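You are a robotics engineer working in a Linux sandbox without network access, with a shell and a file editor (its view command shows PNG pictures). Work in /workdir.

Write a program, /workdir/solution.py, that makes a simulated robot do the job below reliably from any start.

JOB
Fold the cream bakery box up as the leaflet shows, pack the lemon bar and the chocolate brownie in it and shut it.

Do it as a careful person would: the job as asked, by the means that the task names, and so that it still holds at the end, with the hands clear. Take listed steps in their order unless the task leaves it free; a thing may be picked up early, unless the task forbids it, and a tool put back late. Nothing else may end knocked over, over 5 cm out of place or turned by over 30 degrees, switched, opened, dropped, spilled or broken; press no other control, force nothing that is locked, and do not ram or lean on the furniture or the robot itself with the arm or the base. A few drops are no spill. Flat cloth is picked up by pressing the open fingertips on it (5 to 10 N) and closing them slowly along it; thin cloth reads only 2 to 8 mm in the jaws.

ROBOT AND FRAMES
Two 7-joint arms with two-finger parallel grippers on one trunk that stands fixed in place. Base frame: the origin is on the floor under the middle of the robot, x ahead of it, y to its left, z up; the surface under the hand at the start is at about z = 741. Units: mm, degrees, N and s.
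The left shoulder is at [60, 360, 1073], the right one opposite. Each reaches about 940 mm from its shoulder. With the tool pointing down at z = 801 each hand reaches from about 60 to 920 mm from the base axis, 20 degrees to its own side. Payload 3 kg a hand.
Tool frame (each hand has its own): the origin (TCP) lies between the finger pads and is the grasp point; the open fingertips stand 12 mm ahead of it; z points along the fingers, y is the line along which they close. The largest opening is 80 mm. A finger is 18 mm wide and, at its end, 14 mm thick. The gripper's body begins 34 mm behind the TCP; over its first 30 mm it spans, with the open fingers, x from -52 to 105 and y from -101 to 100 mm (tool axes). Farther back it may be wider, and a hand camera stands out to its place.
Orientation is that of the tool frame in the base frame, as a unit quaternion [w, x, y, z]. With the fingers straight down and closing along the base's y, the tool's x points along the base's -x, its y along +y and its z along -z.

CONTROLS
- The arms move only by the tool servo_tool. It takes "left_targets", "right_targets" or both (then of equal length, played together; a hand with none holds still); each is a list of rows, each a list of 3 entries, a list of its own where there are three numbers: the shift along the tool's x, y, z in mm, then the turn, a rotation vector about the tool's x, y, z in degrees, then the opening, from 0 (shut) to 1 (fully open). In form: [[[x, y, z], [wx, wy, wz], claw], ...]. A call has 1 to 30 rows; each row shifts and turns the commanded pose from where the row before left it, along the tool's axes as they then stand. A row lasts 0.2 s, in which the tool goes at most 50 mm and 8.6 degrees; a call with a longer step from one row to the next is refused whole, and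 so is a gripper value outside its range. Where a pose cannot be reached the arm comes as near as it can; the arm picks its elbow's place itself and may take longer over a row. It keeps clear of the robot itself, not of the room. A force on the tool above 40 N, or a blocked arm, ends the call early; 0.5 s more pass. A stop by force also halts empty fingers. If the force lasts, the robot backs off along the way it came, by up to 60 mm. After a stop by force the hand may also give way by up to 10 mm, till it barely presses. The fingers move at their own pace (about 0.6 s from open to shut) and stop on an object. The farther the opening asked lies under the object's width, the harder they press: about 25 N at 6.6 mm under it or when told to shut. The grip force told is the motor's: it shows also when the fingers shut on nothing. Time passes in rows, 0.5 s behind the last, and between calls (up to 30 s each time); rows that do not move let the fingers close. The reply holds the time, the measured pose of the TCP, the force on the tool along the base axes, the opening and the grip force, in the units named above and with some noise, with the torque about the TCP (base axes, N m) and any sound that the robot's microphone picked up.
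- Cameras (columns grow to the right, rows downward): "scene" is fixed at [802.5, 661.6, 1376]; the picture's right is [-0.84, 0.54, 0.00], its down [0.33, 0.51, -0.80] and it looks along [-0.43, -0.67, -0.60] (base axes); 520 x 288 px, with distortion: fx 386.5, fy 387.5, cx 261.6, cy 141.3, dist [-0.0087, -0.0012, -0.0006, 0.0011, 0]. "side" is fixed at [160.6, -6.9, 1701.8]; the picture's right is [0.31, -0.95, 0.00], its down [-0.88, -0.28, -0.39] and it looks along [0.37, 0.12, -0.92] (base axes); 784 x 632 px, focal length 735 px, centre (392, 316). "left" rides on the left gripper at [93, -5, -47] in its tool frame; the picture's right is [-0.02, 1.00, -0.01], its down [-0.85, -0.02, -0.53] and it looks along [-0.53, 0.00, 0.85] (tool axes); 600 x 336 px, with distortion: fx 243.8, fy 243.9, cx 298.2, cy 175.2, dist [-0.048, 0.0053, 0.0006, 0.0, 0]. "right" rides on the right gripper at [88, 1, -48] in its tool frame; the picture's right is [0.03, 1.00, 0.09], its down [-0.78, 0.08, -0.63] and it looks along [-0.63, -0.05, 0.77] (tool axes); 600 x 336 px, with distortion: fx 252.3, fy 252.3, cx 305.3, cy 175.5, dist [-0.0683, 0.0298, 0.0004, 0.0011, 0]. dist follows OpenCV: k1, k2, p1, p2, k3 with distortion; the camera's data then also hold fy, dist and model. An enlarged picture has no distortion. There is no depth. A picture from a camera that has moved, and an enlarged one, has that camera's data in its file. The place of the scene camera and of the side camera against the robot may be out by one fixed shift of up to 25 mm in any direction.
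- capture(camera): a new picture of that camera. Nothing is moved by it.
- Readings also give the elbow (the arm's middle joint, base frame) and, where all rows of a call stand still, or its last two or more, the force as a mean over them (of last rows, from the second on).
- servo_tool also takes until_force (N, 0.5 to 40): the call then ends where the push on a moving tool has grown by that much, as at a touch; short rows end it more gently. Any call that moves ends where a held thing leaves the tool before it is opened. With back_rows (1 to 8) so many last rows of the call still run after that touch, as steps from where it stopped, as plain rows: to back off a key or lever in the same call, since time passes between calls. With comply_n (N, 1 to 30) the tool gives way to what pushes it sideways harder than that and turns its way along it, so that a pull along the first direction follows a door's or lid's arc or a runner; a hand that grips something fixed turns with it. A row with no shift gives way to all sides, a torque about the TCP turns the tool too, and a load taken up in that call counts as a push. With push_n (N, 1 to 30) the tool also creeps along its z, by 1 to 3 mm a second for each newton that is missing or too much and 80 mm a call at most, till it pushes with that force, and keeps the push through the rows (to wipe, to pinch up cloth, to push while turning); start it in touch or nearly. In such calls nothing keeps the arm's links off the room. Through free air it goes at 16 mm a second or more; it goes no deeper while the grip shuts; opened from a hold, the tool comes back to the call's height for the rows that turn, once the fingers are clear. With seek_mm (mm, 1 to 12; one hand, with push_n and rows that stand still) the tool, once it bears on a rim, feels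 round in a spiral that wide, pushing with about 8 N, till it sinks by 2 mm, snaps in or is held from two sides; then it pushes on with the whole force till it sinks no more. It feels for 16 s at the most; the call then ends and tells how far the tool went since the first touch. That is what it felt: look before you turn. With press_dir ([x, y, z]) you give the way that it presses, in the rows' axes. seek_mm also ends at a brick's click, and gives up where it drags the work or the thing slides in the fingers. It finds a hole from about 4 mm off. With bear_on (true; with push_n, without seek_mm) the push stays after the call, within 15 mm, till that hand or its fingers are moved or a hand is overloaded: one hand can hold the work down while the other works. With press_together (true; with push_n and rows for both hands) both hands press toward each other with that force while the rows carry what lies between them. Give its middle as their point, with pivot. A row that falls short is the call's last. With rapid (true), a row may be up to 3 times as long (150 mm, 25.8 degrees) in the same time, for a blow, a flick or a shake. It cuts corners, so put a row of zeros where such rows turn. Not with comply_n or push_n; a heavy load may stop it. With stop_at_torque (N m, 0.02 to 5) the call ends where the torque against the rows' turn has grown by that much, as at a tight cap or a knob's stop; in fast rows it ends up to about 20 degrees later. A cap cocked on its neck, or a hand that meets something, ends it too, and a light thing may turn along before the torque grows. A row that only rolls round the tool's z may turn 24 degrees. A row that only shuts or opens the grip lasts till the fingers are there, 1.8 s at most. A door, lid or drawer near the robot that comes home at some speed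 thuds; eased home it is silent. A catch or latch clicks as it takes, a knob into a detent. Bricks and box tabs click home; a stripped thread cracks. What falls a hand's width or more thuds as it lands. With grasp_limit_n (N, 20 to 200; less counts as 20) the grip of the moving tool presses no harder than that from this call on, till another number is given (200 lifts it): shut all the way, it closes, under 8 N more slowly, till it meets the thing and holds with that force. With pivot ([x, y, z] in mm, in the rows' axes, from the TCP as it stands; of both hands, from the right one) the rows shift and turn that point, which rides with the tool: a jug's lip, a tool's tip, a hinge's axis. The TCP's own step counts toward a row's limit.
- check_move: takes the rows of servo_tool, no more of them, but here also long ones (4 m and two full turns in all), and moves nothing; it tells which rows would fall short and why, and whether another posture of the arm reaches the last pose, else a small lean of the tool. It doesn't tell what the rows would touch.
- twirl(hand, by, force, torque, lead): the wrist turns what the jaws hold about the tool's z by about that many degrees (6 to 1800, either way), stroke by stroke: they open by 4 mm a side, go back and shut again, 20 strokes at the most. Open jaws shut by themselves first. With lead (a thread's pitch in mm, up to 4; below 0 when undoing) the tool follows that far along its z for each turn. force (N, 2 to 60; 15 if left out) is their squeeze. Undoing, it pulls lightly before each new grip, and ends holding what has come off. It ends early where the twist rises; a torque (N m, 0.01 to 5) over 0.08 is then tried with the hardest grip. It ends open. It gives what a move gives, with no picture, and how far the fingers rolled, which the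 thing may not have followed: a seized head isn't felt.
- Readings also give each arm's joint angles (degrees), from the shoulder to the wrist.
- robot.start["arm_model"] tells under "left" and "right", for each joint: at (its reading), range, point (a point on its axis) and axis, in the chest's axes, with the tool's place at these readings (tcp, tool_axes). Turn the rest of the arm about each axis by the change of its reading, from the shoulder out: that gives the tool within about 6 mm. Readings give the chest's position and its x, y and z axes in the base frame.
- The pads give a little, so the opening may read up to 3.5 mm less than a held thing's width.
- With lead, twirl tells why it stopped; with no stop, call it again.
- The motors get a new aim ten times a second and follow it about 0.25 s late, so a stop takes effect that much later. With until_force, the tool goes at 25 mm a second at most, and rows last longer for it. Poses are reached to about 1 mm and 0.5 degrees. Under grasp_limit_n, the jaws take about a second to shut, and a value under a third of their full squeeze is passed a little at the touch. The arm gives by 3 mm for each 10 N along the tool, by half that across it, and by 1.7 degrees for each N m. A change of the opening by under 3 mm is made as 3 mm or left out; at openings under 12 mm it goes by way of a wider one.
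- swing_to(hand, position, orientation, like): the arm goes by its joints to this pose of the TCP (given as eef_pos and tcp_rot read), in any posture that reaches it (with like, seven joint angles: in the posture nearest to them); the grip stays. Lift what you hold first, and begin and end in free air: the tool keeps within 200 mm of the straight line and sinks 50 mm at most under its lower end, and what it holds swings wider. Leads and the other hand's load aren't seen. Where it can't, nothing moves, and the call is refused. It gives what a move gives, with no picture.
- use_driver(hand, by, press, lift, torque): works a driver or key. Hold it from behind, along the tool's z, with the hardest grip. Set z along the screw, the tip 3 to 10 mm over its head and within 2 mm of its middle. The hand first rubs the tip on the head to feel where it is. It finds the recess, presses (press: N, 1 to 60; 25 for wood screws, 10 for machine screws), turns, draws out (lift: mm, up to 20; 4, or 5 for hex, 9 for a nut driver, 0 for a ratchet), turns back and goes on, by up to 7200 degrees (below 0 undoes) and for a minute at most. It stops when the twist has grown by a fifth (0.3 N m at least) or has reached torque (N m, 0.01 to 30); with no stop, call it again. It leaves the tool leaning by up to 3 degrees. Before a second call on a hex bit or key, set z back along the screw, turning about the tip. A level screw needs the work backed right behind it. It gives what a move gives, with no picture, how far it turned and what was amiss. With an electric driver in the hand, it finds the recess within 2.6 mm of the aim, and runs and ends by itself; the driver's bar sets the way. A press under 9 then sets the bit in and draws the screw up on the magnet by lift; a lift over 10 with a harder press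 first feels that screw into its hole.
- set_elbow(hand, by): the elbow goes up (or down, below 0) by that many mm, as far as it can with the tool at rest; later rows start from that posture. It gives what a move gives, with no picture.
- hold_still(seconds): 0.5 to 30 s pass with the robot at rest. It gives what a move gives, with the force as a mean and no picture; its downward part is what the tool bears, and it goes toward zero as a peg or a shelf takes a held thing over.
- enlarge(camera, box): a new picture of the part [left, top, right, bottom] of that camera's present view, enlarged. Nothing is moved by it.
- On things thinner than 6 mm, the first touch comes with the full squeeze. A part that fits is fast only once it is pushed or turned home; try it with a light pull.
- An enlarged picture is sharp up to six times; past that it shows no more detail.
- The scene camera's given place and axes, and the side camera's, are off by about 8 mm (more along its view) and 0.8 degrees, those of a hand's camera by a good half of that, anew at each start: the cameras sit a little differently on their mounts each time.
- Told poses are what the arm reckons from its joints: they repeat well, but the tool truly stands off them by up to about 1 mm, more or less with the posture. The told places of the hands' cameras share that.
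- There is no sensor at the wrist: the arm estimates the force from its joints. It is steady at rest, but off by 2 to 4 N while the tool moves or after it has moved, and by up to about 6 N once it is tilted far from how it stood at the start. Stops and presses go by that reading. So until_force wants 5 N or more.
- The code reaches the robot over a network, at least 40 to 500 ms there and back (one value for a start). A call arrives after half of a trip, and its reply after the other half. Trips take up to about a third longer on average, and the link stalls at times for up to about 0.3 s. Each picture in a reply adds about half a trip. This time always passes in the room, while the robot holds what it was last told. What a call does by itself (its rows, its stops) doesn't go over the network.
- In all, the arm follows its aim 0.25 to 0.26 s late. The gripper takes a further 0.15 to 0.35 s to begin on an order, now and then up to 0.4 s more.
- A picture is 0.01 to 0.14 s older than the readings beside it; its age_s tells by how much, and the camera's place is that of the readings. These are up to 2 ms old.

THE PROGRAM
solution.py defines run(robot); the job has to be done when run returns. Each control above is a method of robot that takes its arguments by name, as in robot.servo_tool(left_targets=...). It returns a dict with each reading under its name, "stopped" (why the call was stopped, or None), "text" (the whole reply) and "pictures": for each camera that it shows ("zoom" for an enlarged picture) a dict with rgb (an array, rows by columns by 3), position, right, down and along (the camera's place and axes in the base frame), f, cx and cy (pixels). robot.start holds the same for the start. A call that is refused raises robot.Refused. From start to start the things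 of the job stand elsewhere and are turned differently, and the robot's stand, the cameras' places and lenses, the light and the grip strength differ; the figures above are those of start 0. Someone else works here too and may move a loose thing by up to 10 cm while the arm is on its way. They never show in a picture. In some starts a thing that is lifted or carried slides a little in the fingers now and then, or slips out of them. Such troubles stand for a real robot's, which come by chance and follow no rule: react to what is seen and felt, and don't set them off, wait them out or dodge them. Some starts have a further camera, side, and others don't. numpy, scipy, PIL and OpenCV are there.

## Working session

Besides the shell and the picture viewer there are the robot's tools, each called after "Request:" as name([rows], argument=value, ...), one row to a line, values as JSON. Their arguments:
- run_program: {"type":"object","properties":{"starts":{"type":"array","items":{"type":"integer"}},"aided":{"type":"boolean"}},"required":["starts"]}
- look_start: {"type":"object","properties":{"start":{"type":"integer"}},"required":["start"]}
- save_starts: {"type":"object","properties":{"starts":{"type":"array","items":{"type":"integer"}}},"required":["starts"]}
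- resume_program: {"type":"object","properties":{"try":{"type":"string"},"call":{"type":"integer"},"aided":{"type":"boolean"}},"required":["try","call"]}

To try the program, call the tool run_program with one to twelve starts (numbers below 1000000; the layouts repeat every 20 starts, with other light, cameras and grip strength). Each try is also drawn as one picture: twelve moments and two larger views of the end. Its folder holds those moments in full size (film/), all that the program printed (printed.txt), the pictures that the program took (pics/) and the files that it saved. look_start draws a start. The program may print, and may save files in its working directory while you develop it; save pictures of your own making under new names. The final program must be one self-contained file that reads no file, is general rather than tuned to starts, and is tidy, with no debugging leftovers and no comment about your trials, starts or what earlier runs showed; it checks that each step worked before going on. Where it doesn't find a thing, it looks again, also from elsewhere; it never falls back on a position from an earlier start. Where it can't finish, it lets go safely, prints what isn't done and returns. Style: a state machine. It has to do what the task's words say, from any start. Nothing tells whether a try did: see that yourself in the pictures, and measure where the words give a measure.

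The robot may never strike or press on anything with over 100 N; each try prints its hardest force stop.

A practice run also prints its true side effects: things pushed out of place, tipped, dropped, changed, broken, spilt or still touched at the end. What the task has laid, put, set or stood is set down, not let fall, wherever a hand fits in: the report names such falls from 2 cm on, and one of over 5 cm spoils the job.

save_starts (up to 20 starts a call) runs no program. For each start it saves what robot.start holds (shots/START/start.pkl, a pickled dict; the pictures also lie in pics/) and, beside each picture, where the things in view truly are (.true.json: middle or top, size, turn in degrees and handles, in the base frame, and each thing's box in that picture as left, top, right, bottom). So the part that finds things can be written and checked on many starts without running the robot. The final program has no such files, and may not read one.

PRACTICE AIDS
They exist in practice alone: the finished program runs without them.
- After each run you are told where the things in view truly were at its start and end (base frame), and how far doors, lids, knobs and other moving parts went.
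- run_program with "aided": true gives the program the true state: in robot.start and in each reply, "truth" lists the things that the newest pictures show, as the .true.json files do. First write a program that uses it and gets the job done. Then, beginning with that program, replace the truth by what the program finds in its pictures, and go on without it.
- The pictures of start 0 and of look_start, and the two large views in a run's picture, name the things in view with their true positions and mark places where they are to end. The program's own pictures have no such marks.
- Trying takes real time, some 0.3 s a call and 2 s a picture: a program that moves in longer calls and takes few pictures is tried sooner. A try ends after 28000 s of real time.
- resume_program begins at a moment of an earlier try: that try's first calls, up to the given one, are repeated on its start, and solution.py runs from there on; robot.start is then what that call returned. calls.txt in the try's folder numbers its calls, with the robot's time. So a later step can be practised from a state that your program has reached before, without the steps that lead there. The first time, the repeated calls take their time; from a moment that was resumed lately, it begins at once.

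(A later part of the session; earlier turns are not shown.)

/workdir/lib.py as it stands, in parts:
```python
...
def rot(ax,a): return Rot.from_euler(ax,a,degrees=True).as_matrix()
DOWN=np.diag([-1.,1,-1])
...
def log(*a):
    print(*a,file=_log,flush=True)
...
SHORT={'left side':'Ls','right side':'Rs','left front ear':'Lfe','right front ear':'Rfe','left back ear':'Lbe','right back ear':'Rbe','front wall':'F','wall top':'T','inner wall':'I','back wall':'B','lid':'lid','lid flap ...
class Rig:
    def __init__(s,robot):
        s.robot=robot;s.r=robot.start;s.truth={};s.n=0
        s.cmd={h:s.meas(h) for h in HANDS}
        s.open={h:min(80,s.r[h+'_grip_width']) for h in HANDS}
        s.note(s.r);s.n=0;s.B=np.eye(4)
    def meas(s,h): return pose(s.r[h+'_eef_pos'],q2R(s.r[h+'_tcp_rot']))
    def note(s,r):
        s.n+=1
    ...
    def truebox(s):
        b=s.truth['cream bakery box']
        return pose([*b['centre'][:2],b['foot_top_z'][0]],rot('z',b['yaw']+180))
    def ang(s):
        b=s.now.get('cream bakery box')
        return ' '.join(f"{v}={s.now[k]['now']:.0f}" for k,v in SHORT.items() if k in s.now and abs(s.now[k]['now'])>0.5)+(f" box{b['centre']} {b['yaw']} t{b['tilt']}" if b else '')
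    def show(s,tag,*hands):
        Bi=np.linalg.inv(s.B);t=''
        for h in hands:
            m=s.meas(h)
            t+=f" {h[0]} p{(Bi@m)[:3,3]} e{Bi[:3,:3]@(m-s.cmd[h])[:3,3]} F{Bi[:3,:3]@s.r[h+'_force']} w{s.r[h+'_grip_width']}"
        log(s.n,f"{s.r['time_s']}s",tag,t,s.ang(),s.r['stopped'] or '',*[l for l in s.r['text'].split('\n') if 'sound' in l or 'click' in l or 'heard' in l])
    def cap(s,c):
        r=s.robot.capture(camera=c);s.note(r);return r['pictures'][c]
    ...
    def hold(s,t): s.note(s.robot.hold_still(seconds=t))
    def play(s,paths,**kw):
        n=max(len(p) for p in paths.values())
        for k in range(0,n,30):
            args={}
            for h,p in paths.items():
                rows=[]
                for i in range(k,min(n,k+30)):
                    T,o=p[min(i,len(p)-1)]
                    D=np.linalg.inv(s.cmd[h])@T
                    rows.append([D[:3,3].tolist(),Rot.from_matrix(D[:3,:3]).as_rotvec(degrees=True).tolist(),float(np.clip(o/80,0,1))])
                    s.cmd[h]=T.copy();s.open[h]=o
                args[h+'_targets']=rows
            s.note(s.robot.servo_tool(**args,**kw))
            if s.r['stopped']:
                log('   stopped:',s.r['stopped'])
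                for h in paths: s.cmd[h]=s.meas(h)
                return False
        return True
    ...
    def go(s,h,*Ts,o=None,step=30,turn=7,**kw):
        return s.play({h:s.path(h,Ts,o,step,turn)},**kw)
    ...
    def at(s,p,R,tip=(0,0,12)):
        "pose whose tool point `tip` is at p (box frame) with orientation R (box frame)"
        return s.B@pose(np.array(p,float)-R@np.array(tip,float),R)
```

```bash
cd /workdir; cat $(ls -d runs/* | tail -1)/log.txt
```

```text
[[  1.   0.   0. 450.]
 [ -0.   1.   0. -79.]
 [  0.   0.   1. 731.]
 [  0.   0.   0.   1.]]
1 3.6s above  r p[  60.1 -380.2   19.5] e[ 0.1 -0.2 -0.5] F[-2.1  0.2  0.6] w0.0  box[450.0, -79.0, 733.0] 180.0 t0 
2 5.3s hold  r p[  60.2 -380.2   20. ] e[ 0.2 -0.2  0. ] F[-1.7  0.2  0.6] w0.0  box[450.0, -79.0, 733.0] 180.0 t0 
3 6.3s z2  r p[  60.2 -379.8   14. ] e[0.2 0.2 0. ] F[-3.6 -2.4 -0.7] w0.0  box[450.0, -79.0, 733.0] 180.0 t0 
4 7.2s z1  r p[  60.3 -379.7   13.2] e[0.3 0.3 0.2] F[-5.3 -2.   1.1] w0.0  box[450.0, -79.0, 733.0] 180.0 t0 
5 8.0s z0  r p[  60.3 -379.8   13.2] e[0.3 0.2 1.2] F[-4.8 -2.3  1.3] w0.0  box[450.0, -79.0, 733.0] 180.0 t0 
6 8.9s z-1  r p[  60.3 -379.8   13.2] e[0.3 0.2 2.2] F[-5.9 -1.8  4.1] w0.0  box[450.0, -79.0, 733.0] 180.0 t0 
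7 9.8s z-2  r p[  60.3 -379.8   13.2] e[0.3 0.2 3.2] F[-6.7 -1.9  6.7] w0.0  box[450.0, -79.0, 733.0] 180.0 t0 
8 10.7s z-3  r p[  60.3 -379.8   13.2] e[0.3 0.2 4.2] F[-7.6 -1.9  8.8] w0.0  box[450.0, -79.0, 733.0] 180.0 t0 
9 11.5s z-4  r p[  60.3 -379.8   13.2] e[0.3 0.2 5.2] F[-8.6 -1.7 11.8] w0.0  box[450.0, -79.0, 733.0] 180.0 t0 
10 12.3s z-5  r p[  60.3 -379.8   13.2] e[0.3 0.2 6.2] F[-9.3 -1.4 14.5] w0.0  box[450.0, -79.0, 733.0] 180.0 t0 
11 13.2s z-6  r p[  60.3 -379.8   13.2] e[0.3 0.2 7.2] F[-10.2  -1.4  16.9] w0.0  box[450.0, -79.0, 733.0] 180.0 t0 
12 15.9s hold  r p[  60.3 -379.8   13.2] e[0.3 0.2 7.2] F[-10.1  -1.1  16.7] w0.0  box[450.0, -79.0, 733.0] 180.0 t0 
13 16.9s zero  r p[  60.4 -379.8   13.2] e[0.4 0.2 7.2] F[-10.   -1.4  16.8] w0.0  box[450.0, -79.0, 733.0] 180.0 t0 
14 18.6s other  r p[  60.4 -379.8   13.2] e[0.4 0.2 7.2] F[-10.   -1.3  16.7] w0.0  box[450.0, -79.0, 733.0] 180.0 t0 
15 19.4s up  r p[  59.6 -380.2   21.3] e[-0.4 -0.2 -0.7] F[ 0.3 -0.6 -2.3] w0.0  box[450.0, -79.0, 733.0] 180.0 t0 
   stopped: stopped in row 7 (right hand): the force on the tool changed by as much as was asked; the commanded pose now lies on the row's line, as far along as the tool got
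16 21.6s until  r p[  60.2 -379.8   13.2] e[0. 0. 0.] F[-0.7  0.7 -1. ] w0.0  box[450.0, -79.0, 733.0] 180.0 t0 stopped in row 7 (right hand): the force on the tool changed by as much as was asked; the commanded pose now lies on the row's line, as far along as the tool got
time_s: 21.6
left_eef_pos: [511.7, 296.4, 993.2]
left_tcp_rot: [0.001, 0.001, 1.0, -0.001]
left_force: [0.6, 0.2, 0.0]
left_moment: [-0.09, 0.07, 0.02]
left_grip_width: 0.0
left_gripper_force: 23.3
left_joint angles: [3.8, -9.6, 4.2, 142.0, 1.0, 47.5, 7.2]
left_elbow: [87.9, 352.0, 1397.9]
right_eef_pos: [510.2, -458.8, 744.2]
right_tcp_rot: [0.0, -0.002, 1.0, 0.0]
right_force: [-0.7, 0.7, -1.0]
right_moment: [0.05, 0.01, 0.15]
right_grip_width: 0.0
right_gripper_force: 22.8
right_joint angles: [-8.4, 28.0, -2.6, 141.3, 6.9, 10.7, -17.8]
right_elbow: [277.8, -396.1, 1312.9]
right joints allow a turn about the tool's z of: [180.0, -240.0]
chest position: [-0.0, 0.1, 1072.9]
chest axes: [[1.0, 0.0, 0.0], [0.0, 1.0, 0.0], [0.0, 0.0, 1.0]]
stopped in row 7 (right hand): the force on the tool changed by as much as was asked; the commanded pose now lies on the row's line, as far along as the tool got
17 22.4s up  r p[  59.9 -379.9   21.9] e[-0.1  0.1 -0.1] F[-0.4 -1.7 -0.8] w0.0  box[450.0, -79.0, 733.0] 180.0 t0 
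18 23.5s y10  r p[  52.9 -380.2   21.7] e[-0.3 -0.2  0.3] F[-0.4 -1.3  1.5] w0.0  box[450.0, -79.0, 733.0] 180.0 t0 
   stopped: stopped in row 4 (right hand): the force on the tool passed its limit at 40 N (the readings are from after the stop); the commanded pose is now the measured one
19 24.9s y10 z-4 tip1.25  r p[  53.3 -380.3   14.6] e[0. 0. 0.] F[-1.9 -0.6  1.1] w7.8  box[450.0, -79.0, 733.0] 180.0 t0 stopped in row 4 (right hand): the force on the tool passed its limit at 40 N (the readings are from after the stop); the commanded pose is now the measured one
20 26.1s y10 z-7 tip1.15  r p[  53.2 -380.3   14.5] e[-0.  -0.3  8.1] F[-10.3  -0.6  23.4] w0.0  box[450.0, -79.0, 733.0] 180.0 t0 
22 28.0s y20  r p[  55.7 -379.8   22.7] e[0.1 0.2 0.3] F[-1.2 -0.5 -0.2] w0.0  box[450.0, -79.0, 733.0] 180.0 t0 
23 29.5s y20 z-4 tip0.95  r p[  55.7 -380.2   15.3] e[ 0.1 -0.2  4.9] F[-6.2 -0.5 14.2] w0.0  box[450.0, -79.0, 733.0] 180.0 t0 
24 30.4s y20 z-7 tip0.96  r p[  55.7 -380.2   15.3] e[ 0.1 -0.2  7.9] F[-9.5 -0.4 22.7] w0.0  box[450.0, -79.0, 733.0] 180.0 t0 
26 32.5s y35  r p[  59.2 -379.4   23.2] e[-0.3  0.6  0.2] F[ 0.3 -2.8  1.5] w0.0  box[450.0, -79.0, 733.0] 180.0 t0 
27 33.9s y35 z-4 tip1.01  r p[  59.3 -379.5   16. ] e[-0.2  0.5  5. ] F[-6.2 -0.3 16.8] w0.0  box[450.0, -79.0, 733.0] 180.0 t0 
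28 34.8s y35 z-7 tip1.01  r p[  59.4 -379.5   16. ] e[-0.1  0.5  8. ] F[-9.4  0.2 25.3] w0.0  box[450.0, -79.0, 733.0] 180.0 t0 
30 37.8s y-10  r p[  65.8 -380.4   21. ] e[-1.  -0.4 -0.4] F[-1.5 -1.3 -1.2] w0.0  box[450.0, -79.0, 733.0] 180.0 t0 
31 39.3s y-10 z-4 tip1.31  r p[  66.8 -380.2   14.7] e[ 0.  -0.2  5.3] F[-4.  -3.3 12.8] w0.0  box[450.0, -79.0, 733.0] 180.0 t0 
32 40.1s y-10 z-7 tip1.32  r p[  66.8 -380.2   14.7] e[ 0.  -0.2  8.3] F[-6.3 -2.3 19.4] w0.0  box[450.0, -79.0, 733.0] 180.0 t0 
34 42.0s x8  r p[  59.7 -367.6   21.7] e[-0.3  0.2 -0.1] F[-1.6 -0.6 -0.7] w0.0  box[450.0, -79.0, 733.0] 180.0 t0 
35 43.5s x8 z-4 tip1.14  r p[  60.1 -368.    14.9] e[ 0.1 -0.2  5.1] F[-4.6 -1.  12.5] w0.0  box[450.0, -79.0, 733.0] 180.0 t0 
36 44.4s x8 z-7 tip1.09  r p[  60.1 -367.9   14.8] e[ 0.1 -0.1  8. ] F[-5.7 -2.6 19. ] w0.0  box[450.0, -79.0, 733.0] 180.0 t0 
38 46.4s x16  r p[  59.4 -369.2   22.6] e[-0.6  0.6 -0.8] F[-2.2 -1.  -1.2] w0.0  box[450.0, -79.0, 733.0] 180.0 t0 
39 47.9s x16 z-4 tip1.27  r p[  59.4 -369.8   16.6] e[-0.6  0.   5.2] F[-4.4  1.8 11.5] w0.0  box[450.0, -79.0, 733.0] 180.0 t0 
40 48.7s x16 z-7 tip1.11  r p[  59.4 -370.    16.4] e[-0.6 -0.2  8. ] F[-7.2  2.5 20. ] w0.0  box[450.0, -79.0, 733.0] 180.0 t0 
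42 51.2s x-16  r p[  59.8 -389.7   23.4] e[-0.2  0.5  0. ] F[-0.8  1.3 -1.3] w0.0  box[450.0, -79.0, 733.0] 180.0 t0 
43 52.7s x-16 z-4 tip0.87  r p[  59.7 -389.5   16.2] e[-0.3  0.7  4.8] F[-5.3  0.9 17.8] w0.0  box[450.0, -79.0, 733.0] 180.0 t0 
44 53.5s x-16 z-7 tip0.89  r p[  59.7 -389.3   16.2] e[-0.3  0.9  7.8] F[-7.2  0.2 23.4] w0.0  box[450.0, -79.0, 733.0] 180.0 t0 
```

```bash
cd /workdir
cat > last.sh <<'E'
cat $(ls -d /workdir/runs/* | tail -1)/log.txt
E
chmod +x last.sh
cat > e2.py <<'E'
def run(robot):
    g=Rig(robot);g.B=g.truebox();g.B[2,3]+=1.1;h='right'
    RL=rot('z',-90)@DOWN;RR=rot('z',90)@DOWN
    g.go(h,g.at([-150,-60,200],RR),o=0)
    g.go('left',g.at([20,58,200],RL),g.at([20,58,8],RL),o=70);g.show('L above','left')
    g.go('left',g.at([20,58,-4],RL),step=1.5);g.show('L press','left')
    g.cap('scene');log(list(g.now))
    tip=(0,-14,12)   # tool y = -X, so the face toward +X is y=-14
    g.go(h,g.at([-132,-60,8],RR,tip));g.go(h,g.at([-132,-60,0.5],RR,tip),step=1.5);g.show('down',h)
    for u in (-126,-124,-123,-122,-121):
        g.go(h,g.at([u,-60,0.5],RR,tip),step=1.5);g.show(f'u{u}',h,'left')
    def arc(a,r): return g.at([-81.5-r*np.cos(np.radians(a)),-60,0.5+r*np.sin(np.radians(a))],RR,tip)
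    for a in (4,8,15,25,35,45,60):
        g.go(h,arc(a,39.5-a/30),step=1.5);g.show(f'a{a}',h,'left')
    g.cap('scene');g.show('',h)
    for u in (-95,-90,-85,-83):
        g.go(h,g.at([u,-60,30],RR,tip),step=2);g.show(f'u{u}',h,'left')
    for u in (-90,-100,-115,-130):
        g.go(h,g.at([u,-60,30],RR,tip),step=4);g.show(f'back u{u}',h)
    g.hold(10);g.show('wait',h)
    g.cap('scene');g.show('',h)
E
cat lib.py e2.py > solution.py
```

```text
(no output)
```

Request:
run_program(starts=[15], aided=true)

```text
start 15: the program ran to its end; ended at 52 s after 29 calls; force stops 0; side effects: bake box is still touched; picture: runs/007_start15/film.png
truly, at the start (base frame, mm): cream bakery box middle [450.0, -79.0, 733.0], turned 180.0 degrees; lemon bar middle [476.0, 185.0, 755.0], turned -126.0 degrees; cream bakery box inside top [450.0, -81.0, 734.0], turned 180.0 degrees; chocolate brownie middle [375.0, 212.0, 755.0], turned -85.0 degrees; serving board middle [424.0, 183.0, 736.0], turned -105.0 degrees; cream bakery box left lid wing middle [543.0, -273.0, 733.0], turned to 0.0 degrees (shut 90.0, open 0.0); cream bakery box left back ear middle [552.0, -177.0, 733.0], turned to 0.0 degrees (shut 90.0, open 0.0); cream bakery box inner wall middle [450.0, 69.0, 733.0], turned to 0.0 degrees (shut 90.0, open 0.0); cream bakery box lid middle [449.0, -270.0, 733.0], turned to 0.0 degrees (shut 90.0, open 0.0); cream bakery box back wall middle [449.0, -177.0, 733.0], turned to -0.0 degrees (shut 90.0, open 0.0); cream bakery box wall top middle [450.0, 44.0, 733.0], turned to -0.0 degrees (shut 90.0, open 0.0); cream bakery box lid flap middle [449.0, -359.0, 733.0], turned to 0.0 degrees (shut 90.0, open 0.0); cream bakery box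 left side middle [553.0, -79.0, 733.0], turned to 0.0 degrees (shut 90.0, open 0.0); cream bakery box left front ear middle [553.0, 21.0, 733.0], turned to -0.0 degrees (shut 90.0, open 0.0); cream bakery box front wall middle [450.0, 19.0, 733.0], turned to -0.0 degrees (shut 90.0, open 0.0); cream bakery box right lid wing middle [356.0, -273.0, 733.0], turned to 0.0 degrees (shut 90.0, open 0.0)
truly, at the end (base frame, mm): cream bakery box middle [451.0, -80.0, 733.0], turned -180.0 degrees; lemon bar middle [476.0, 185.0, 755.0], turned -126.0 degrees; cream bakery box inside top [451.0, -81.0, 734.0], turned -180.0 degrees; chocolate brownie middle [375.0, 212.0, 755.0], turned -85.0 degrees; cream bakery box front wall middle [451.0, 19.0, 733.0], turned to 0.1 degrees (shut 90.0, open 0.0); cream bakery box wall top middle [451.0, 43.0, 733.0], turned to -0.0 degrees (shut 90.0, open 0.0); cream bakery box right back ear middle [349.0, -178.0, 733.0], turned to 0.0 degrees (shut 90.0, open 0.0); cream bakery box right side middle [348.0, -80.0, 733.0], turned to 0.0 degrees (shut 90.0, open 0.0); cream bakery box inner wall middle [450.0, 68.0, 733.0], turned to -0.0 degrees (shut 90.0, open 0.0); cream bakery box left front ear middle [554.0, 21.0, 733.0], turned to 0.1 degrees (shut 90.0, open 0.0); cream bakery box left side middle [554.0, -79.0, 733.0], turned to 0.0 degrees (shut 90.0, open 0.0); cream bakery box right front ear middle [348.0, 20.0, 733.0], turned to 0.0 degrees (shut 90.0, open 0.0); cream bakery box right lid wing middle [359.0, -274.0, 733.0], turned to 0.0 degrees (shut 90.0, open 0.0); cream bakery box back wall middle [452.0, -178.0, 733.0], turned to -0.0 degrees (shut 90.0, open 0.0); cream bakery box left back ear middle [555.0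, -177.0, 733.0], turned to 0.0 degrees (shut 90.0, open 0.0); cream bakery box lid middle [452.0, -271.0, 733.0], turned to 0.0 degrees (shut 90.0, open 0.0)
truly, parts that move: cream bakery box left lid wing turns from 90 (shut) to 0 (open) degrees: 0 at the start, 0 to 0 on the way, 0 at the end; cream bakery box left back ear turns from 90 (shut) to 0 (open) degrees: 0 at the start, 0 to 0 on the way, 0 at the end; cream bakery box inner wall turns from 90 (shut) to 0 (open) degrees: 0 at the start, 0 to 0 on the way, -0 at the end; cream bakery box lid turns from 90 (shut) to 0 (open) degrees: 0 at the start, 0 to 0 on the way, 0 at the end; cream bakery box back wall turns from 90 (shut) to 0 (open) degrees: -0 at the start, -0 to -0 on the way, -0 at the end; cream bakery box wall top turns from 90 (shut) to 0 (open) degrees: -0 at the start, -0 to -0 on the way, -0 at the end; cream bakery box lid flap turns from 90 (shut) to 0 (open) degrees: 0 at the start, 0 to 0 on the way, 0 at the end; cream bakery box left side turns from 90 (shut) to 0 (open) degrees: 0 at the start, 0 to 0 on the way, 0 at the end
```

```bash
cd /workdir; ./last.sh
```

```text
2 7.9s L above  l p[19.8 58.2 19.7] e[-0.2  0.2 -0.3] F[ 1.7  1.3 -1.4] w70.0  box[450.0, -79.0, 733.0] 180.0 t0 
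3 10.3s L press  l p[20.7 57.8 14.4] e[ 0.7 -0.2  6.4] F[-1.3  4.4 17.2] w69.8  box[450.0, -79.0, 733.0] 180.0 t0 
['cream bakery box', 'lemon bar', 'inside', 'chocolate brownie', 'front wall', 'wall top', 'inner wall', 'left front ear', 'left side', 'right front ear', 'right side', 'back wall', 'left back ear', 'right back ear', 'serving board', 'lid']
6 14.5s down  r p[-146.   -60.    12.9] e[ 0.  -0.   0.4] F[-2. -2. -2.] w0.0  box[450.0, -79.0, 733.0] 180.0 t0 
7 15.9s u-126  r p[-140.4  -59.6   13.2] e[-0.4  0.4  0.7] F[-1.9 -2.2  0.2] w0.0 l p[20.8 57.7 14.4] e[ 0.8 -0.3  6.4] F[-0.8  4.2 17.3] w69.8  box[450.0, -79.0, 733.0] 180.0 t0 
8 17.0s u-124  r p[-138.5  -59.3   13.4] e[-0.5  0.7  0.9] F[-1.  -1.7 -1.8] w0.0 l p[20.8 57.7 14.4] e[ 0.8 -0.3  6.4] F[-1.   4.2 17.5] w69.8  box[450.0, -79.0, 733.0] 180.0 t0 
9 17.8s u-123  r p[-137.5  -59.5   12.8] e[-0.5  0.5  0.3] F[-2.4 -1.6 -2.6] w0.0 l p[20.8 57.7 14.4] e[ 0.8 -0.3  6.4] F[-0.9  4.  17.3] w69.8  box[450.0, -79.0, 733.0] 180.0 t0 
10 18.7s u-122  r p[-137.1  -59.8   12.8] e[-1.1  0.2  0.3] F[-4.4 -3.6 -1.6] w0.0 l p[20.9 57.6 14.4] e[ 0.9 -0.4  6.4] F[-0.6  3.9 17.1] w69.8  box[450.0, -79.0, 733.0] 180.0 t0 
11 19.5s u-121  r p[-136.6  -60.2   12.7] e[-1.6 -0.2  0.2] F[-4.6 -3.4 -1.2] w0.0 l p[21.2 57.5 14.4] e[ 1.2 -0.5  6.4] F[ 0.7  3.6 15. ] w70.0  box[450.0, -79.0, 733.0] -180.0 t0 
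12 20.6s a4  r p[-136.   -60.    15.4] e[-1.2 -0.   0.2] F[-2.1 -2.7 -2.6] w0.0 l p[21.3 57.5 14.4] e[ 1.3 -0.5  6.4] F[-0.1  3.7 16. ] w69.8 Rs=3 box[451.0, -79.0, 733.0] -180.0 t0 
13 21.7s a8  r p[-135.6  -60.    18.2] e[-1.2 -0.   0.2] F[-2.3 -1.9 -4.1] w0.0 l p[21.3 57.5 14.4] e[ 1.3 -0.5  6.4] F[ 0.3  3.9 15.5] w69.8 Rs=7 box[451.0, -79.0, 733.0] -180.0 t0 
14 23.1s a15  r p[-133.4  -59.9   23.3] e[-0.2  0.1  0.7] F[ 0.1 -1.2 -0.8] w0.0 l p[21.6 57.3 14.4] e[ 1.6 -0.7  6.4] F[ 1.1  3.  15. ] w69.8  box[451.0, -79.0, 733.0] -180.0 t0 
15 24.8s a25  r p[-131.3  -60.1   29.6] e[-0.8 -0.1  0.8] F[-2.1 -1.5  1.3] w0.0 l p[21.6 57.3 14.4] e[ 1.6 -0.7  6.4] F[ 1.3  2.8 14.7] w69.8  box[451.0, -80.0, 733.0] -180.0 t0 
16 26.4s a35  r p[-127.1  -59.2   34.5] e[-0.2  0.8  0. ] F[ 0.2 -2.1 -1. ] w0.0 l p[21.6 57.3 14.4] e[ 1.6 -0.7  6.4] F[ 1.2  2.5 14.8] w69.8  box[451.0, -80.0, 733.0] -180.0 t0 
17 28.1s a45  r p[-122.8  -59.5   39.2] e[-0.4  0.5 -0.2] F[-1.6 -1.5  0.6] w0.0 l p[21.6 57.2 14.4] e[ 1.6 -0.8  6.4] F[ 1.3  2.5 14.6] w69.8  box[451.0, -80.0, 733.0] -180.0 t0 
18 30.2s a60  r p[-114.3  -60.3   45.7] e[-0.1 -0.3  0.7] F[ 0.  -3.1  0.1] w0.0 l p[21.6 57.2 14.4] e[ 1.6 -0.8  6.4] F[ 1.2  3.  15.3] w69.8  box[451.0, -80.0, 733.0] -180.0 t0 
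19 30.2s   r p[-114.3  -60.3   45.7] e[-0.1 -0.3  0.7] F[ 0.  -3.1  0.1] w0.0  box[451.0, -80.0, 733.0] -180.0 t0 
20 31.9s u-95  r p[-109.1  -59.4   42.4] e[-0.1  0.6  0.4] F[-1.6 -1.  -0.3] w0.0 l p[21.6 57.2 14.4] e[ 1.6 -0.8  6.4] F[ 1.1  2.7 15.2] w69.8  box[451.0, -80.0, 733.0] -180.0 t0 
21 33.2s u-90  r p[-104.4  -60.3   43. ] e[-0.4 -0.3  1. ] F[-0.6 -1.4 -0.7] w0.0 l p[21.6 57.2 14.4] e[ 1.6 -0.8  6.4] F[ 0.9  2.7 15. ] w69.8  box[451.0, -80.0, 733.0] -180.0 t0 
22 34.5s u-85  r p[-98.9 -59.9  42.5] e[0.1 0.1 0.5] F[-2.6 -1.3 -0.2] w0.0 l p[21.6 57.2 14.4] e[ 1.6 -0.8  6.4] F[ 1.   2.9 15.4] w69.8  box[451.0, -80.0, 733.0] -180.0 t0 
23 35.3s u-83  r p[-96.7 -59.6  42.8] e[0.3 0.4 0.8] F[-2.8 -1.8  0.1] w0.0 l p[21.6 57.2 14.4] e[ 1.6 -0.8  6.4] F[ 1.1  2.4 15. ] w69.8  box[451.0, -80.0, 733.0] -180.0 t0 
24 36.4s back u-90  r p[-103.5  -59.6   42.9] e[0.5 0.4 0.9] F[-1.5 -2.2 -0.3] w0.0  box[451.0, -80.0, 733.0] -180.0 t0 
25 37.6s back u-100  r p[-113.8  -59.9   42.7] e[0.2 0.1 0.7] F[-0.3 -1.2 -0.4] w0.0  box[451.0, -80.0, 733.0] -180.0 t0 
26 39.1s back u-115  r p[-129.   -59.3   43.2] e[-0.   0.7  1.2] F[-0.1 -2.9 -1. ] w0.0  box[451.0, -80.0, 733.0] -180.0 t0 
27 40.5s back u-130  r p[-144.1  -59.7   43.1] e[-0.1  0.3  1.1] F[-0.7 -1.7 -1.7] w0.0  box[451.0, -80.0, 733.0] -180.0 t0 
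28 51.4s wait  r p[-144.   -59.8   43. ] e[-0.   0.2  1. ] F[-0.5 -1.6 -1.6] w0.0  box[451.0, -80.0, 733.0] -180.0 t0 
29 51.4s   r p[-144.   -59.8   43. ] e[-0.   0.2  1. ] F[-0.5 -1.6 -1.6] w0.0  box[451.0, -80.0, 733.0] -180.0 t0 
```

```bash
cd /workdir; cat > e2.py <<'E'
def run(robot):
    g=Rig(robot);g.B=g.truebox();g.B[2,3]+=0.3;h='right'
    RL=rot('z',-90)@DOWN;RR=rot('z',90)@DOWN
    g.go(h,g.at([-150,-50,200],RR),o=80)
    g.go('left',g.at([20,68,200],RL),g.at([20,68,8],RL),o=80)
    g.go('left',g.at([20,68,-6],RL),step=1.5);g.show('L press','left')
    g.cap('scene')
    tip=(0,40,12)   # inner face of the finger at -X
    V=-50
    g.go(h,g.at([-132,V,8],RR,tip));
    R=rot('y',-3)@RR
    g.go(h,g.at([-130,V,1],R,tip),step=1.5);g.show('down',h)
    g.go(h,g.at([-120,V,1],R,tip),step=1.5);g.show(f'u',h,'left')
    def arc(a,r): return g.at([-81.5-r*np.cos(np.radians(a)),V,1+r*np.sin(np.radians(a))],R,tip)
    for a0,a1 in ((0,20),(20,40),(40,60)):
        g.go(h,*[arc(a,38.5-a/9) for a in np.arange(a0+4,a1+1,4)],step=4);g.show(f'a{a1}',h,'left')
    g.cap('right');g.show('',h)
    for u in (-92,-86,-83):
        g.go(h,g.at([u,V,26],R,tip),step=2);g.show(f'u{u}',h)
    for u in (-90,-100,-115,-130):
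        g.go(h,g.at([u,V,26],R,tip),step=4);g.show(f'back u{u}',h)
    g.hold(10);g.show('wait',h)
    g.cap('scene');g.show('',h)
E
cat lib.py e2.py > solution.py
```

```text
(no output)
```

Request:
run_program(starts=[15], aided=true)

```text
start 15: the program ran to its end; ended at 41 s after 20 calls; force stops 0; side effects: bake box is still touched; picture: runs/008_start15/film.png
truly, at the start (base frame, mm): cream bakery box middle [450.0, -79.0, 733.0], turned 180.0 degrees; lemon bar middle [476.0, 185.0, 755.0], turned -126.0 degrees; cream bakery box inside top [450.0, -81.0, 734.0], turned 180.0 degrees; chocolate brownie middle [375.0, 212.0, 755.0], turned -85.0 degrees; serving board middle [424.0, 183.0, 736.0], turned -105.0 degrees; cream bakery box left lid wing middle [543.0, -273.0, 733.0], turned to 0.0 degrees (shut 90.0, open 0.0); cream bakery box left back ear middle [552.0, -177.0, 733.0], turned to 0.0 degrees (shut 90.0, open 0.0); cream bakery box inner wall middle [450.0, 69.0, 733.0], turned to 0.0 degrees (shut 90.0, open 0.0); cream bakery box lid middle [449.0, -270.0, 733.0], turned to 0.0 degrees (shut 90.0, open 0.0); cream bakery box back wall middle [449.0, -177.0, 733.0], turned to -0.0 degrees (shut 90.0, open 0.0); cream bakery box wall top middle [450.0, 44.0, 733.0], turned to -0.0 degrees (shut 90.0, open 0.0); cream bakery box lid flap middle [449.0, -359.0, 733.0], turned to 0.0 degrees (shut 90.0, open 0.0); cream bakery box left side middle [553.0, -79.0, 733.0], turned to 0.0 degrees (shut 90.0, open 0.0); cream bakery box left front ear middle [553.0, 21.0, 733.0], turned to -0.0 degrees (shut 90.0, open 0.0); cream bakery box front wall middle [450.0, 19.0, 733.0], turned to -0.0 degrees (shut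 90.0, open 0.0); cream bakery box right lid wing middle [356.0, -273.0, 733.0], turned to 0.0 degrees (shut 90.0, open 0.0)
truly, at the end (base frame, mm): cream bakery box middle [452.0, -80.0, 733.0], turned -180.0 degrees; lemon bar middle [476.0, 185.0, 755.0], turned -126.0 degrees; cream bakery box inside top [452.0, -81.0, 734.0], turned -180.0 degrees; chocolate brownie middle [375.0, 212.0, 755.0], turned -85.0 degrees; cream bakery box front wall middle [452.0, 19.0, 733.0], turned to 0.2 degrees (shut 90.0, open 0.0); cream bakery box wall top middle [451.0, 43.0, 733.0], turned to -0.0 degrees (shut 90.0, open 0.0); cream bakery box right side middle [349.0, -80.0, 733.0], turned to 0.1 degrees (shut 90.0, open 0.0); cream bakery box right back ear middle [350.0, -178.0, 733.0], turned to 0.0 degrees (shut 90.0, open 0.0); cream bakery box inner wall middle [451.0, 68.0, 733.0], turned to -0.0 degrees (shut 90.0, open 0.0); cream bakery box left front ear middle [555.0, 21.0, 733.0], turned to 0.2 degrees (shut 90.0, open 0.0); cream bakery box left side middle [555.0, -79.0, 733.0], turned to 0.0 degrees (shut 90.0, open 0.0); cream bakery box back wall middle [453.0, -178.0, 733.0], turned to 0.0 degrees (shut 90.0, open 0.0); cream bakery box right front ear middle [349.0, 20.0, 733.0], turned to 0.0 degrees (shut 90.0, open 0.0); cream bakery box right lid wing middle [360.0, -274.0, 733.0], turned to -0.0 degrees (shut 90.0, open 0.0); cream bakery box lid middle [453.0, -271.0, 733.0], turned to -0.1 degrees (shut 90.0, open 0.0); cream bakery box left back ear middle [556.0, -177.0, 733.0], turned to 0.0 degrees (shut 90.0, open 0.0)
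truly, parts that move: cream bakery box left lid wing turns from 90 (shut) to 0 (open) degrees: 0 at the start, 0 to 0 on the way, 0 at the end; cream bakery box left back ear turns from 90 (shut) to 0 (open) degrees: 0 at the start, 0 to 0 on the way, 0 at the end; cream bakery box inner wall turns from 90 (shut) to 0 (open) degrees: 0 at the start, 0 to 0 on the way, -0 at the end; cream bakery box lid turns from 90 (shut) to 0 (open) degrees: 0 at the start, -0.1 to 0 on the way, -0.1 at the end; cream bakery box back wall turns from 90 (shut) to 0 (open) degrees: -0 at the start, -0 to -0 on the way, 0 at the end; cream bakery box wall top turns from 90 (shut) to 0 (open) degrees: -0 at the start, -0 to -0 on the way, -0 at the end; cream bakery box lid flap turns from 90 (shut) to 0 (open) degrees: 0 at the start, 0 to 0 on the way, 0 at the end; cream bakery box left side turns from 90 (shut) to 0 (open) degrees: 0 at the start, 0 to 0 on the way, 0 at the end
```

```bash
cd /workdir; ./last.sh
```

```text
3 10.7s L press  l p[20.2 67.3 15.2] e[ 0.2 -0.7  9.2] F[-5.   3.8 22.4] w80.0  box[450.0, -79.0, 733.0] 180.0 t0 
6 14.4s down  r p[-91.  -49.5  16.4] e[-0.3  0.5  1.3] F[-2.2 -0.9 -2.9] w80.0  box[450.0, -79.0, 733.0] 180.0 t0 
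7 16.4s u  r p[-82.9 -51.   15.5] e[-2.2 -1.   0.4] F[-5.5 -4.7  1.6] w80.0 l p[21.6 67.2 15.2] e[ 1.6 -0.8  9.2] F[ 0.1  2.7 20.3] w80.0  box[451.0, -79.0, 733.0] -180.0 t0 
8 18.1s a20  r p[-76.6 -49.9  27.6] e[-0.3  0.1  0.1] F[-1.3 -3.4 -0.9] w80.0 l p[22.4 67.2 15.3] e[ 2.4 -0.8  9.3] F[ 2.8  2.4 18.7] w80.0  box[453.0, -79.0, 733.0] -179.0 t0 
9 19.7s a40  r p[-68.5 -49.4  37.3] e[-0.2  0.6  0.3] F[-0.1 -0.2 -0.2] w80.0 l p[22.4 67.2 15.3] e[ 2.4 -0.8  9.3] F[ 2.1  2.6 19.8] w80.0  box[452.0, -80.0, 733.0] -179.0 t0 
10 21.4s a60  r p[-57.9 -50.3  42.9] e[ 0.2 -0.3  0.3] F[-2.3  0.7 -1.7] w80.0 l p[22.4 67.1 15.3] e[ 2.4 -0.9  9.3] F[ 3.1  2.2 18.3] w80.0  box[452.0, -80.0, 733.0] -179.0 t0 
11 21.4s   r p[-57.9 -50.3  42.9] e[ 0.2 -0.3  0.3] F[-2.3  0.7 -1.7] w80.0  box[452.0, -80.0, 733.0] -179.0 t0 
12 22.9s u-92  r p[-52.8 -50.1  41.1] e[-0.1 -0.1  1. ] F[-1.8 -0.5 -0.9] w80.0  box[452.0, -80.0, 733.0] -179.0 t0 
13 24.1s u-86  r p[-46.9 -50.   40.4] e[-0.2 -0.   0.3] F[-1.5 -1.1 -0.7] w80.0  box[452.0, -80.0, 733.0] -179.0 t0 
14 25.2s u-83  r p[-44.1 -49.9  40.7] e[-0.4  0.1  0.6] F[-2.4 -1.6 -1.5] w80.0  box[452.0, -80.0, 733.0] -179.0 t0 
15 26.2s back u-90  r p[-50.7 -49.7  41.2] e[-0.   0.3  1.1] F[-1.7 -2.  -0.7] w80.0  box[452.0, -80.0, 733.0] -180.0 t0 
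16 27.5s back u-100  r p[-60.6 -50.3  41. ] e[ 0.1 -0.3  0.9] F[-1.6 -0.8  0.9] w80.0  box[452.0, -80.0, 733.0] -180.0 t0 
17 28.9s back u-115  r p[-75.7 -49.8  41.2] e[-0.   0.2  1.1] F[ 0.1 -1.5  0. ] w80.0  box[452.0, -80.0, 733.0] -180.0 t0 
18 30.4s back u-130  r p[-90.1 -49.9  41.2] e[0.6 0.1 1.1] F[ 0.3 -1.6  0. ] w80.0  box[452.0, -80.0, 733.0] -180.0 t0 
19 41.0s wait  r p[-90.  -50.   41.1] e[0.7 0.  1. ] F[ 0.4 -1.5  0.1] w80.0  box[452.0, -80.0, 733.0] -180.0 t0 
20 41.0s   r p[-90.  -50.   41.1] e[0.7 0.  1. ] F[ 0.4 -1.5  0.1] w80.0  box[452.0, -80.0, 733.0] -180.0 t0 
```

```bash
cd /workdir; python3 - <<'E'
s=open('lib.py').read()
s=s.replace("""f" box{b['centre']} {b['yaw']} t{b['tilt']}" if b""","""f" box({b['centre'][0]:.0f},{b['centre'][1]:.0f},{b['centre'][2]:.0f},{(b['yaw']+360)%360-180:.0f},t{b['tilt']})" if b""")
s=s.replace("""t+=f" {h[0]} p{(Bi@m)[:3,3]} e{Bi[:3,:3]@(m-s.cmd[h])[:3,3]} F{Bi[:3,:3]@s.r[h+'_force']} w{s.r[h+'_grip_width']}\"""","""t+=f" {h[0].upper()} p({fm((Bi@m)[:3,3])}) e({fm(Bi[:3,:3]@(m-s.cmd[h])[:3,3])}) F({fm(Bi[:3,:3]@s.r[h+'_force'],0)}) w{s.r[h+'_grip_width']:.0f}\"""")
s=s.replace("class Rig:","def fm(v,n=1): return ','.join(f'{x:.{n}f}' for x in v)\nclass Rig:")
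s=s.replace("""log(s.n,f"{s.r['time_s']}s",tag,t,s.ang(),s.r['stopped'] or '',""","""log(s.n,tag,t,s.ang(),""")
s=s.replace("log('   stopped:',s.r['stopped'])","log('   stopped:',s.r['stopped'][:130])")
open('lib.py','w').write(s)
E
cat > e2.py <<'E'
def run(robot):
    g=Rig(robot);g.B=g.truebox();g.B[2,3]+=0.7;h='right'
    RL=rot('z',-179)@DOWN;RR=rot('z',90)@DOWN
    g.go(h,g.at([-150,-150,200],RR),o=80)
    g.go('left',g.at([70,150,200],rot('z',-90)@DOWN),g.at([70,0,200],RL),g.at([70,0,8],RL),o=80)
    g.go('left',g.at([70,0,-7],RL),step=1.5);g.show('L press','left');log(g.r['left_joint angles'])
    g.cap('scene')
    tip=(0,-54,12)
    V=0;R=RR
    g.go(h,g.at([-132,V,100],RR,tip),g.at([-132,V,8],RR,tip));log(g.r['right_joint angles'])
    g.go(h,g.at([-130,V,0],R,tip),step=1.5);g.show('down',h)
    for u in (-122,-119,-116):
        g.go(h,g.at([u,V,0],R,tip),step=1.5);g.show(f'u',h,'left')
    def arc(a,r): return g.at([-81.5+r-43*np.cos(np.radians(a)),V,42*np.sin(np.radians(a))],R,tip)
    for a in (3,6,9,12,16,20,25,30,36,43,50,60):
        g.go(h,arc(a,8.5),step=4);g.show(f'a{a}',h,'left')
    g.cap('right');g.show('',h)
    for u in (-88,-82,-79):
        g.go(h,g.at([u,V,26],R,tip),step=2);g.show(f'u{u}',h)
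    for u in (-90,-100,-115,-130):
        g.go(h,g.at([u,V,26],R,tip),step=4);g.show(f'back u{u}',h)
    g.hold(10);g.show('wait',h)
    g.cap('scene');g.show('',h)
E
cat lib.py e2.py > solution.py
```

```text
(no output)
```

Request:
run_program(starts=[15], aided=true)

```text
start 15: the program ran to its end; ended at 54 s after 32 calls; force stops 0; side effects: bake box is still touched; picture: runs/009_start15/film.png
truly, at the start (base frame, mm): cream bakery box middle [450.0, -79.0, 733.0], turned 180.0 degrees; lemon bar middle [476.0, 185.0, 755.0], turned -126.0 degrees; cream bakery box inside top [450.0, -81.0, 734.0], turned 180.0 degrees; chocolate brownie middle [375.0, 212.0, 755.0], turned -85.0 degrees; serving board middle [424.0, 183.0, 736.0], turned -105.0 degrees; cream bakery box left lid wing middle [543.0, -273.0, 733.0], turned to 0.0 degrees (shut 90.0, open 0.0); cream bakery box left back ear middle [552.0, -177.0, 733.0], turned to 0.0 degrees (shut 90.0, open 0.0); cream bakery box inner wall middle [450.0, 69.0, 733.0], turned to 0.0 degrees (shut 90.0, open 0.0); cream bakery box lid middle [449.0, -270.0, 733.0], turned to 0.0 degrees (shut 90.0, open 0.0); cream bakery box back wall middle [449.0, -177.0, 733.0], turned to -0.0 degrees (shut 90.0, open 0.0); cream bakery box wall top middle [450.0, 44.0, 733.0], turned to -0.0 degrees (shut 90.0, open 0.0); cream bakery box lid flap middle [449.0, -359.0, 733.0], turned to 0.0 degrees (shut 90.0, open 0.0); cream bakery box left side middle [553.0, -79.0, 733.0], turned to 0.0 degrees (shut 90.0, open 0.0); cream bakery box left front ear middle [553.0, 21.0, 733.0], turned to -0.0 degrees (shut 90.0, open 0.0); cream bakery box front wall middle [450.0, 19.0,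 733.0], turned to -0.0 degrees (shut 90.0, open 0.0); cream bakery box right lid wing middle [356.0, -273.0, 733.0], turned to 0.0 degrees (shut 90.0, open 0.0)
truly, at the end (base frame, mm): cream bakery box middle [451.0, -80.0, 733.0], turned 180.0 degrees; lemon bar middle [476.0, 185.0, 755.0], turned -126.0 degrees; cream bakery box inside top [451.0, -82.0, 734.0], turned 180.0 degrees; chocolate brownie middle [375.0, 212.0, 755.0], turned -85.0 degrees; cream bakery box left side middle [554.0, -80.0, 733.0], turned to 0.0 degrees (shut 90.0, open 0.0); cream bakery box left back ear middle [554.0, -178.0, 733.0], turned to 0.0 degrees (shut 90.0, open 0.0); cream bakery box left front ear middle [554.0, 20.0, 733.0], turned to -0.0 degrees (shut 90.0, open 0.0); cream bakery box front wall middle [451.0, 18.0, 733.0], turned to 0.0 degrees (shut 90.0, open 0.0); cream bakery box back wall middle [451.0, -178.0, 733.0], turned to 0.0 degrees (shut 90.0, open 0.0); cream bakery box wall top middle [451.0, 43.0, 733.0], turned to -0.0 degrees (shut 90.0, open 0.0); cream bakery box inner wall middle [451.0, 68.0, 733.0], turned to -0.0 degrees (shut 90.0, open 0.0); cream bakery box right side middle [348.0, -80.0, 733.0], turned to -0.0 degrees (shut 90.0, open 0.0); cream bakery box left lid wing middle [545.0, -274.0, 733.0], turned to 0.0 degrees (shut 90.0, open 0.0); cream bakery box right back ear middle [348.0, -178.0, 733.0], turned to 0.0 degrees (shut 90.0, open 0.0); cream bakery box right front ear middle [348.0, 20.0, 733.0], turned to -0.0 degrees (shut 90.0, open 0.0); cream bakery box lid middle [451.0, -271.0, 733.0], turned to -0.0 degrees (shut 90.0, open 0.0)
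truly, parts that move: cream bakery box left lid wing turns from 90 (shut) to 0 (open) degrees: 0 at the start, 0 to 0 on the way, 0 at the end; cream bakery box left back ear turns from 90 (shut) to 0 (open) degrees: 0 at the start, 0 to 0 on the way, 0 at the end; cream bakery box inner wall turns from 90 (shut) to 0 (open) degrees: 0 at the start, 0 to 0 on the way, -0 at the end; cream bakery box lid turns from 90 (shut) to 0 (open) degrees: 0 at the start, 0 to 0 on the way, -0 at the end; cream bakery box back wall turns from 90 (shut) to 0 (open) degrees: -0 at the start, -0 to -0 on the way, 0 at the end; cream bakery box wall top turns from 90 (shut) to 0 (open) degrees: -0 at the start, -0 to -0 on the way, -0 at the end; cream bakery box lid flap turns from 90 (shut) to 0 (open) degrees: 0 at the start, 0 to 0 on the way, 0 at the end; cream bakery box left side turns from 90 (shut) to 0 (open) degrees: 0 at the start, 0 to 0 on the way, 0 at the end
```

```bash
cd /workdir; ./last.sh
```

```text
4 L press  L p(70.2,-0.4,14.9) e(0.2,-0.4,9.9) F(-5,5,21) w80  box(450,-79,733,0,t0)
[24.6, 47.1, 19.3, 103.5, -25.9, 33.7, -119.1]
[-15.9, -21.4, 79.9, 163.9, 48.3, 28.9, -71.1]
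7 down  R p(-182.0,-14.7,122.3) e(2.0,-14.7,110.3) F(-1,-3,1) w80  box(450,-79,733,0,t0)
8 u  R p(-182.0,-14.7,122.3) e(-6.0,-14.7,110.3) F(-1,-2,1) w80 L p(70.7,-0.8,14.9) e(0.7,-0.8,9.9) F(-3,3,20) w80  box(450,-80,733,0,t0)
9 u  R p(-182.0,-14.7,122.3) e(-9.0,-14.7,110.3) F(-1,-3,1) w80 L p(70.7,-0.8,14.9) e(0.7,-0.8,9.9) F(-3,3,20) w80  box(451,-80,733,0,t0)
10 u  R p(-182.0,-14.7,122.3) e(-12.0,-14.7,110.3) F(-1,-2,1) w80 L p(70.8,-0.9,15.0) e(0.8,-0.9,10.0) F(-3,3,20) w80  box(451,-80,733,0,t0)
11 a3  R p(-182.0,-14.7,122.3) e(-12.1,-14.7,108.1) F(-1,-3,1) w80 L p(70.8,-0.9,15.0) e(0.8,-0.9,10.0) F(-2,3,20) w80  box(451,-80,733,0,t0)
12 a6  R p(-182.0,-14.7,122.3) e(-12.2,-14.7,105.9) F(-1,-2,1) w80 L p(70.9,-1.0,15.0) e(0.9,-1.0,10.0) F(-2,3,20) w80  box(451,-80,733,0,t0)
13 a9  R p(-182.0,-14.7,122.3) e(-12.5,-14.7,103.7) F(-1,-2,1) w80 L p(70.9,-1.0,15.0) e(0.9,-1.0,10.0) F(-2,3,20) w80  box(451,-80,733,0,t0)
14 a12  R p(-182.0,-14.7,122.3) e(-12.9,-14.7,101.6) F(-1,-3,1) w80 L p(70.9,-1.0,15.0) e(0.9,-1.0,10.0) F(-2,3,20) w80  box(451,-80,733,0,t0)
15 a16  R p(-182.0,-14.7,122.3) e(-13.7,-14.7,98.7) F(-1,-2,1) w80 L p(70.9,-1.0,15.0) e(0.9,-1.0,10.0) F(-2,3,20) w80  box(451,-80,733,0,t0)
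16 a20  R p(-182.0,-14.7,122.3) e(-14.6,-14.7,95.9) F(-1,-2,1) w80 L p(71.0,-1.0,15.0) e(1.0,-1.0,10.0) F(-2,2,20) w80  box(451,-80,733,0,t0)
17 a25  R p(-182.0,-14.7,122.3) e(-16.0,-14.7,92.6) F(-1,-3,1) w80 L p(71.0,-1.1,15.0) e(1.0,-1.1,10.0) F(-2,3,20) w80  box(451,-80,733,0,t0)
18 a30  R p(-182.0,-14.7,122.3) e(-17.8,-14.7,89.3) F(-1,-2,1) w80 L p(71.0,-1.1,15.0) e(1.0,-1.1,10.0) F(-2,2,20) w80  box(451,-80,733,0,t0)
19 a36  R p(-182.0,-14.7,122.3) e(-20.2,-14.7,85.6) F(-1,-2,1) w80 L p(71.0,-1.1,15.0) e(1.0,-1.1,10.0) F(-2,2,19) w80  box(451,-80,733,0,t0)
20 a43  R p(-182.0,-14.7,122.3) e(-23.6,-14.7,81.7) F(-1,-3,1) w80 L p(71.1,-1.1,15.0) e(1.1,-1.1,10.0) F(-2,2,19) w80  box(451,-80,733,0,t0)
21 a50  R p(-182.0,-14.7,122.3) e(-27.4,-14.7,78.1) F(-1,-2,1) w80 L p(71.1,-1.1,15.0) e(1.1,-1.1,10.0) F(-1,2,19) w80  box(451,-80,733,0,t0)
22 a60  R p(-182.0,-14.7,122.3) e(-33.5,-14.7,73.9) F(-1,-2,1) w80 L p(71.1,-1.1,15.0) e(1.1,-1.1,10.0) F(-1,2,19) w80  box(451,-80,733,0,t0)
23   R p(-182.0,-14.7,122.3) e(-33.5,-14.7,73.9) F(-1,-2,1) w80  box(451,-80,733,0,t0)
24 u-88  R p(-182.0,-14.7,122.3) e(-40.0,-14.7,84.3) F(-1,-2,1) w80  box(451,-80,733,0,t0)
25 u-82  R p(-182.0,-14.7,122.3) e(-46.0,-14.7,84.3) F(-1,-3,1) w80  box(451,-80,733,0,t0)
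26 u-79  R p(-181.9,-14.7,122.3) e(-48.9,-14.7,84.3) F(-1,-2,1) w80  box(451,-80,733,0,t0)
27 back u-90  R p(-193.0,-14.8,121.9) e(-49.0,-14.8,83.9) F(-0,-4,-0) w80  box(451,-80,733,0,t0)
28 back u-100  R p(-202.8,-15.0,121.7) e(-48.8,-15.0,83.7) F(-2,-2,-1) w80  box(451,-80,733,0,t0)
29 back u-115  R p(-218.2,-14.6,121.9) e(-49.2,-14.6,83.9) F(-1,-1,0) w80  box(451,-80,733,0,t0)
30 back u-130  R p(-233.6,-14.9,122.4) e(-49.6,-14.9,84.4) F(-1,-2,-1) w80  box(451,-80,733,0,t0)
31 wait  R p(-233.5,-14.8,122.4) e(-49.5,-14.8,84.4) F(-1,-2,-1) w80  box(451,-80,733,0,t0)
32   R p(-233.5,-14.8,122.4) e(-49.5,-14.8,84.4) F(-1,-2,-1) w80  box(451,-80,733,0,t0)
```

```bash
cd /workdir; python3 - <<'E'
s=open('lib.py').read()
s=s.replace("""            if s.r['stopped']:
""","""            extra=s.r['text'].split('chest axes')[1].split('\\n',1)[1:]
            if extra and not s.r['stopped'] and len(extra[0])>25: log('   text:',extra[0][:400])
            if s.r['stopped']:
""")
open('lib.py','w').write(s)
E
cat > e2.py <<'E'
def run(robot):
    g=Rig(robot);g.B=g.truebox();g.B[2,3]+=0.7;h='right'
    RL=rot('z',-90)@DOWN;RR=DOWN
    g.go(h,g.at([0,-380,200],RR),o=80)
    g.go('left',g.at([0,-150,200],RL),g.at([0,-150,8],RL),o=80)
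    g.go('left',g.at([0,-150,-7],RL),step=1.5);g.show('L press','left');log(g.r['left_joint angles'])
    tip=(0,54,12)
    R=RR
    g.go(h,g.at([0,-304,100],RR,tip),g.at([0,-304,8],RR,tip));log(g.r['right_joint angles'])
    g.cap('right');log(list(g.now))
    g.go(h,g.at([0,-302,0.5],R,tip),step=1.5);g.show('down',h)
    for u in (-293,-290,-288):
        g.go(h,g.at([0,u,0.5],R,tip),step=1.5);g.show(f'u',h,'left')
    def arc(a,r): return g.at([0,-262.5+r-34*np.cos(np.radians(a)),0.5+33*np.sin(np.radians(a))],R,tip)
    for a in (4,8,12,16,20,25,30,36,43,50,60):
        g.go(h,arc(a,8.5),step=4);g.show(f'a{a}',h,'left')
    for u in (-268,-262,-259):
        g.go(h,g.at([0,u,20],R,tip),step=2);g.show(f'u{u}',h)
    for u in (-270,-280,-290,-305):
        g.go(h,g.at([0,u,20],R,tip),step=4);g.show(f'back u{u}',h)
    g.hold(10);g.show('wait',h)
E
cat lib.py e2.py > solution.py
```

```text
(no output)
```

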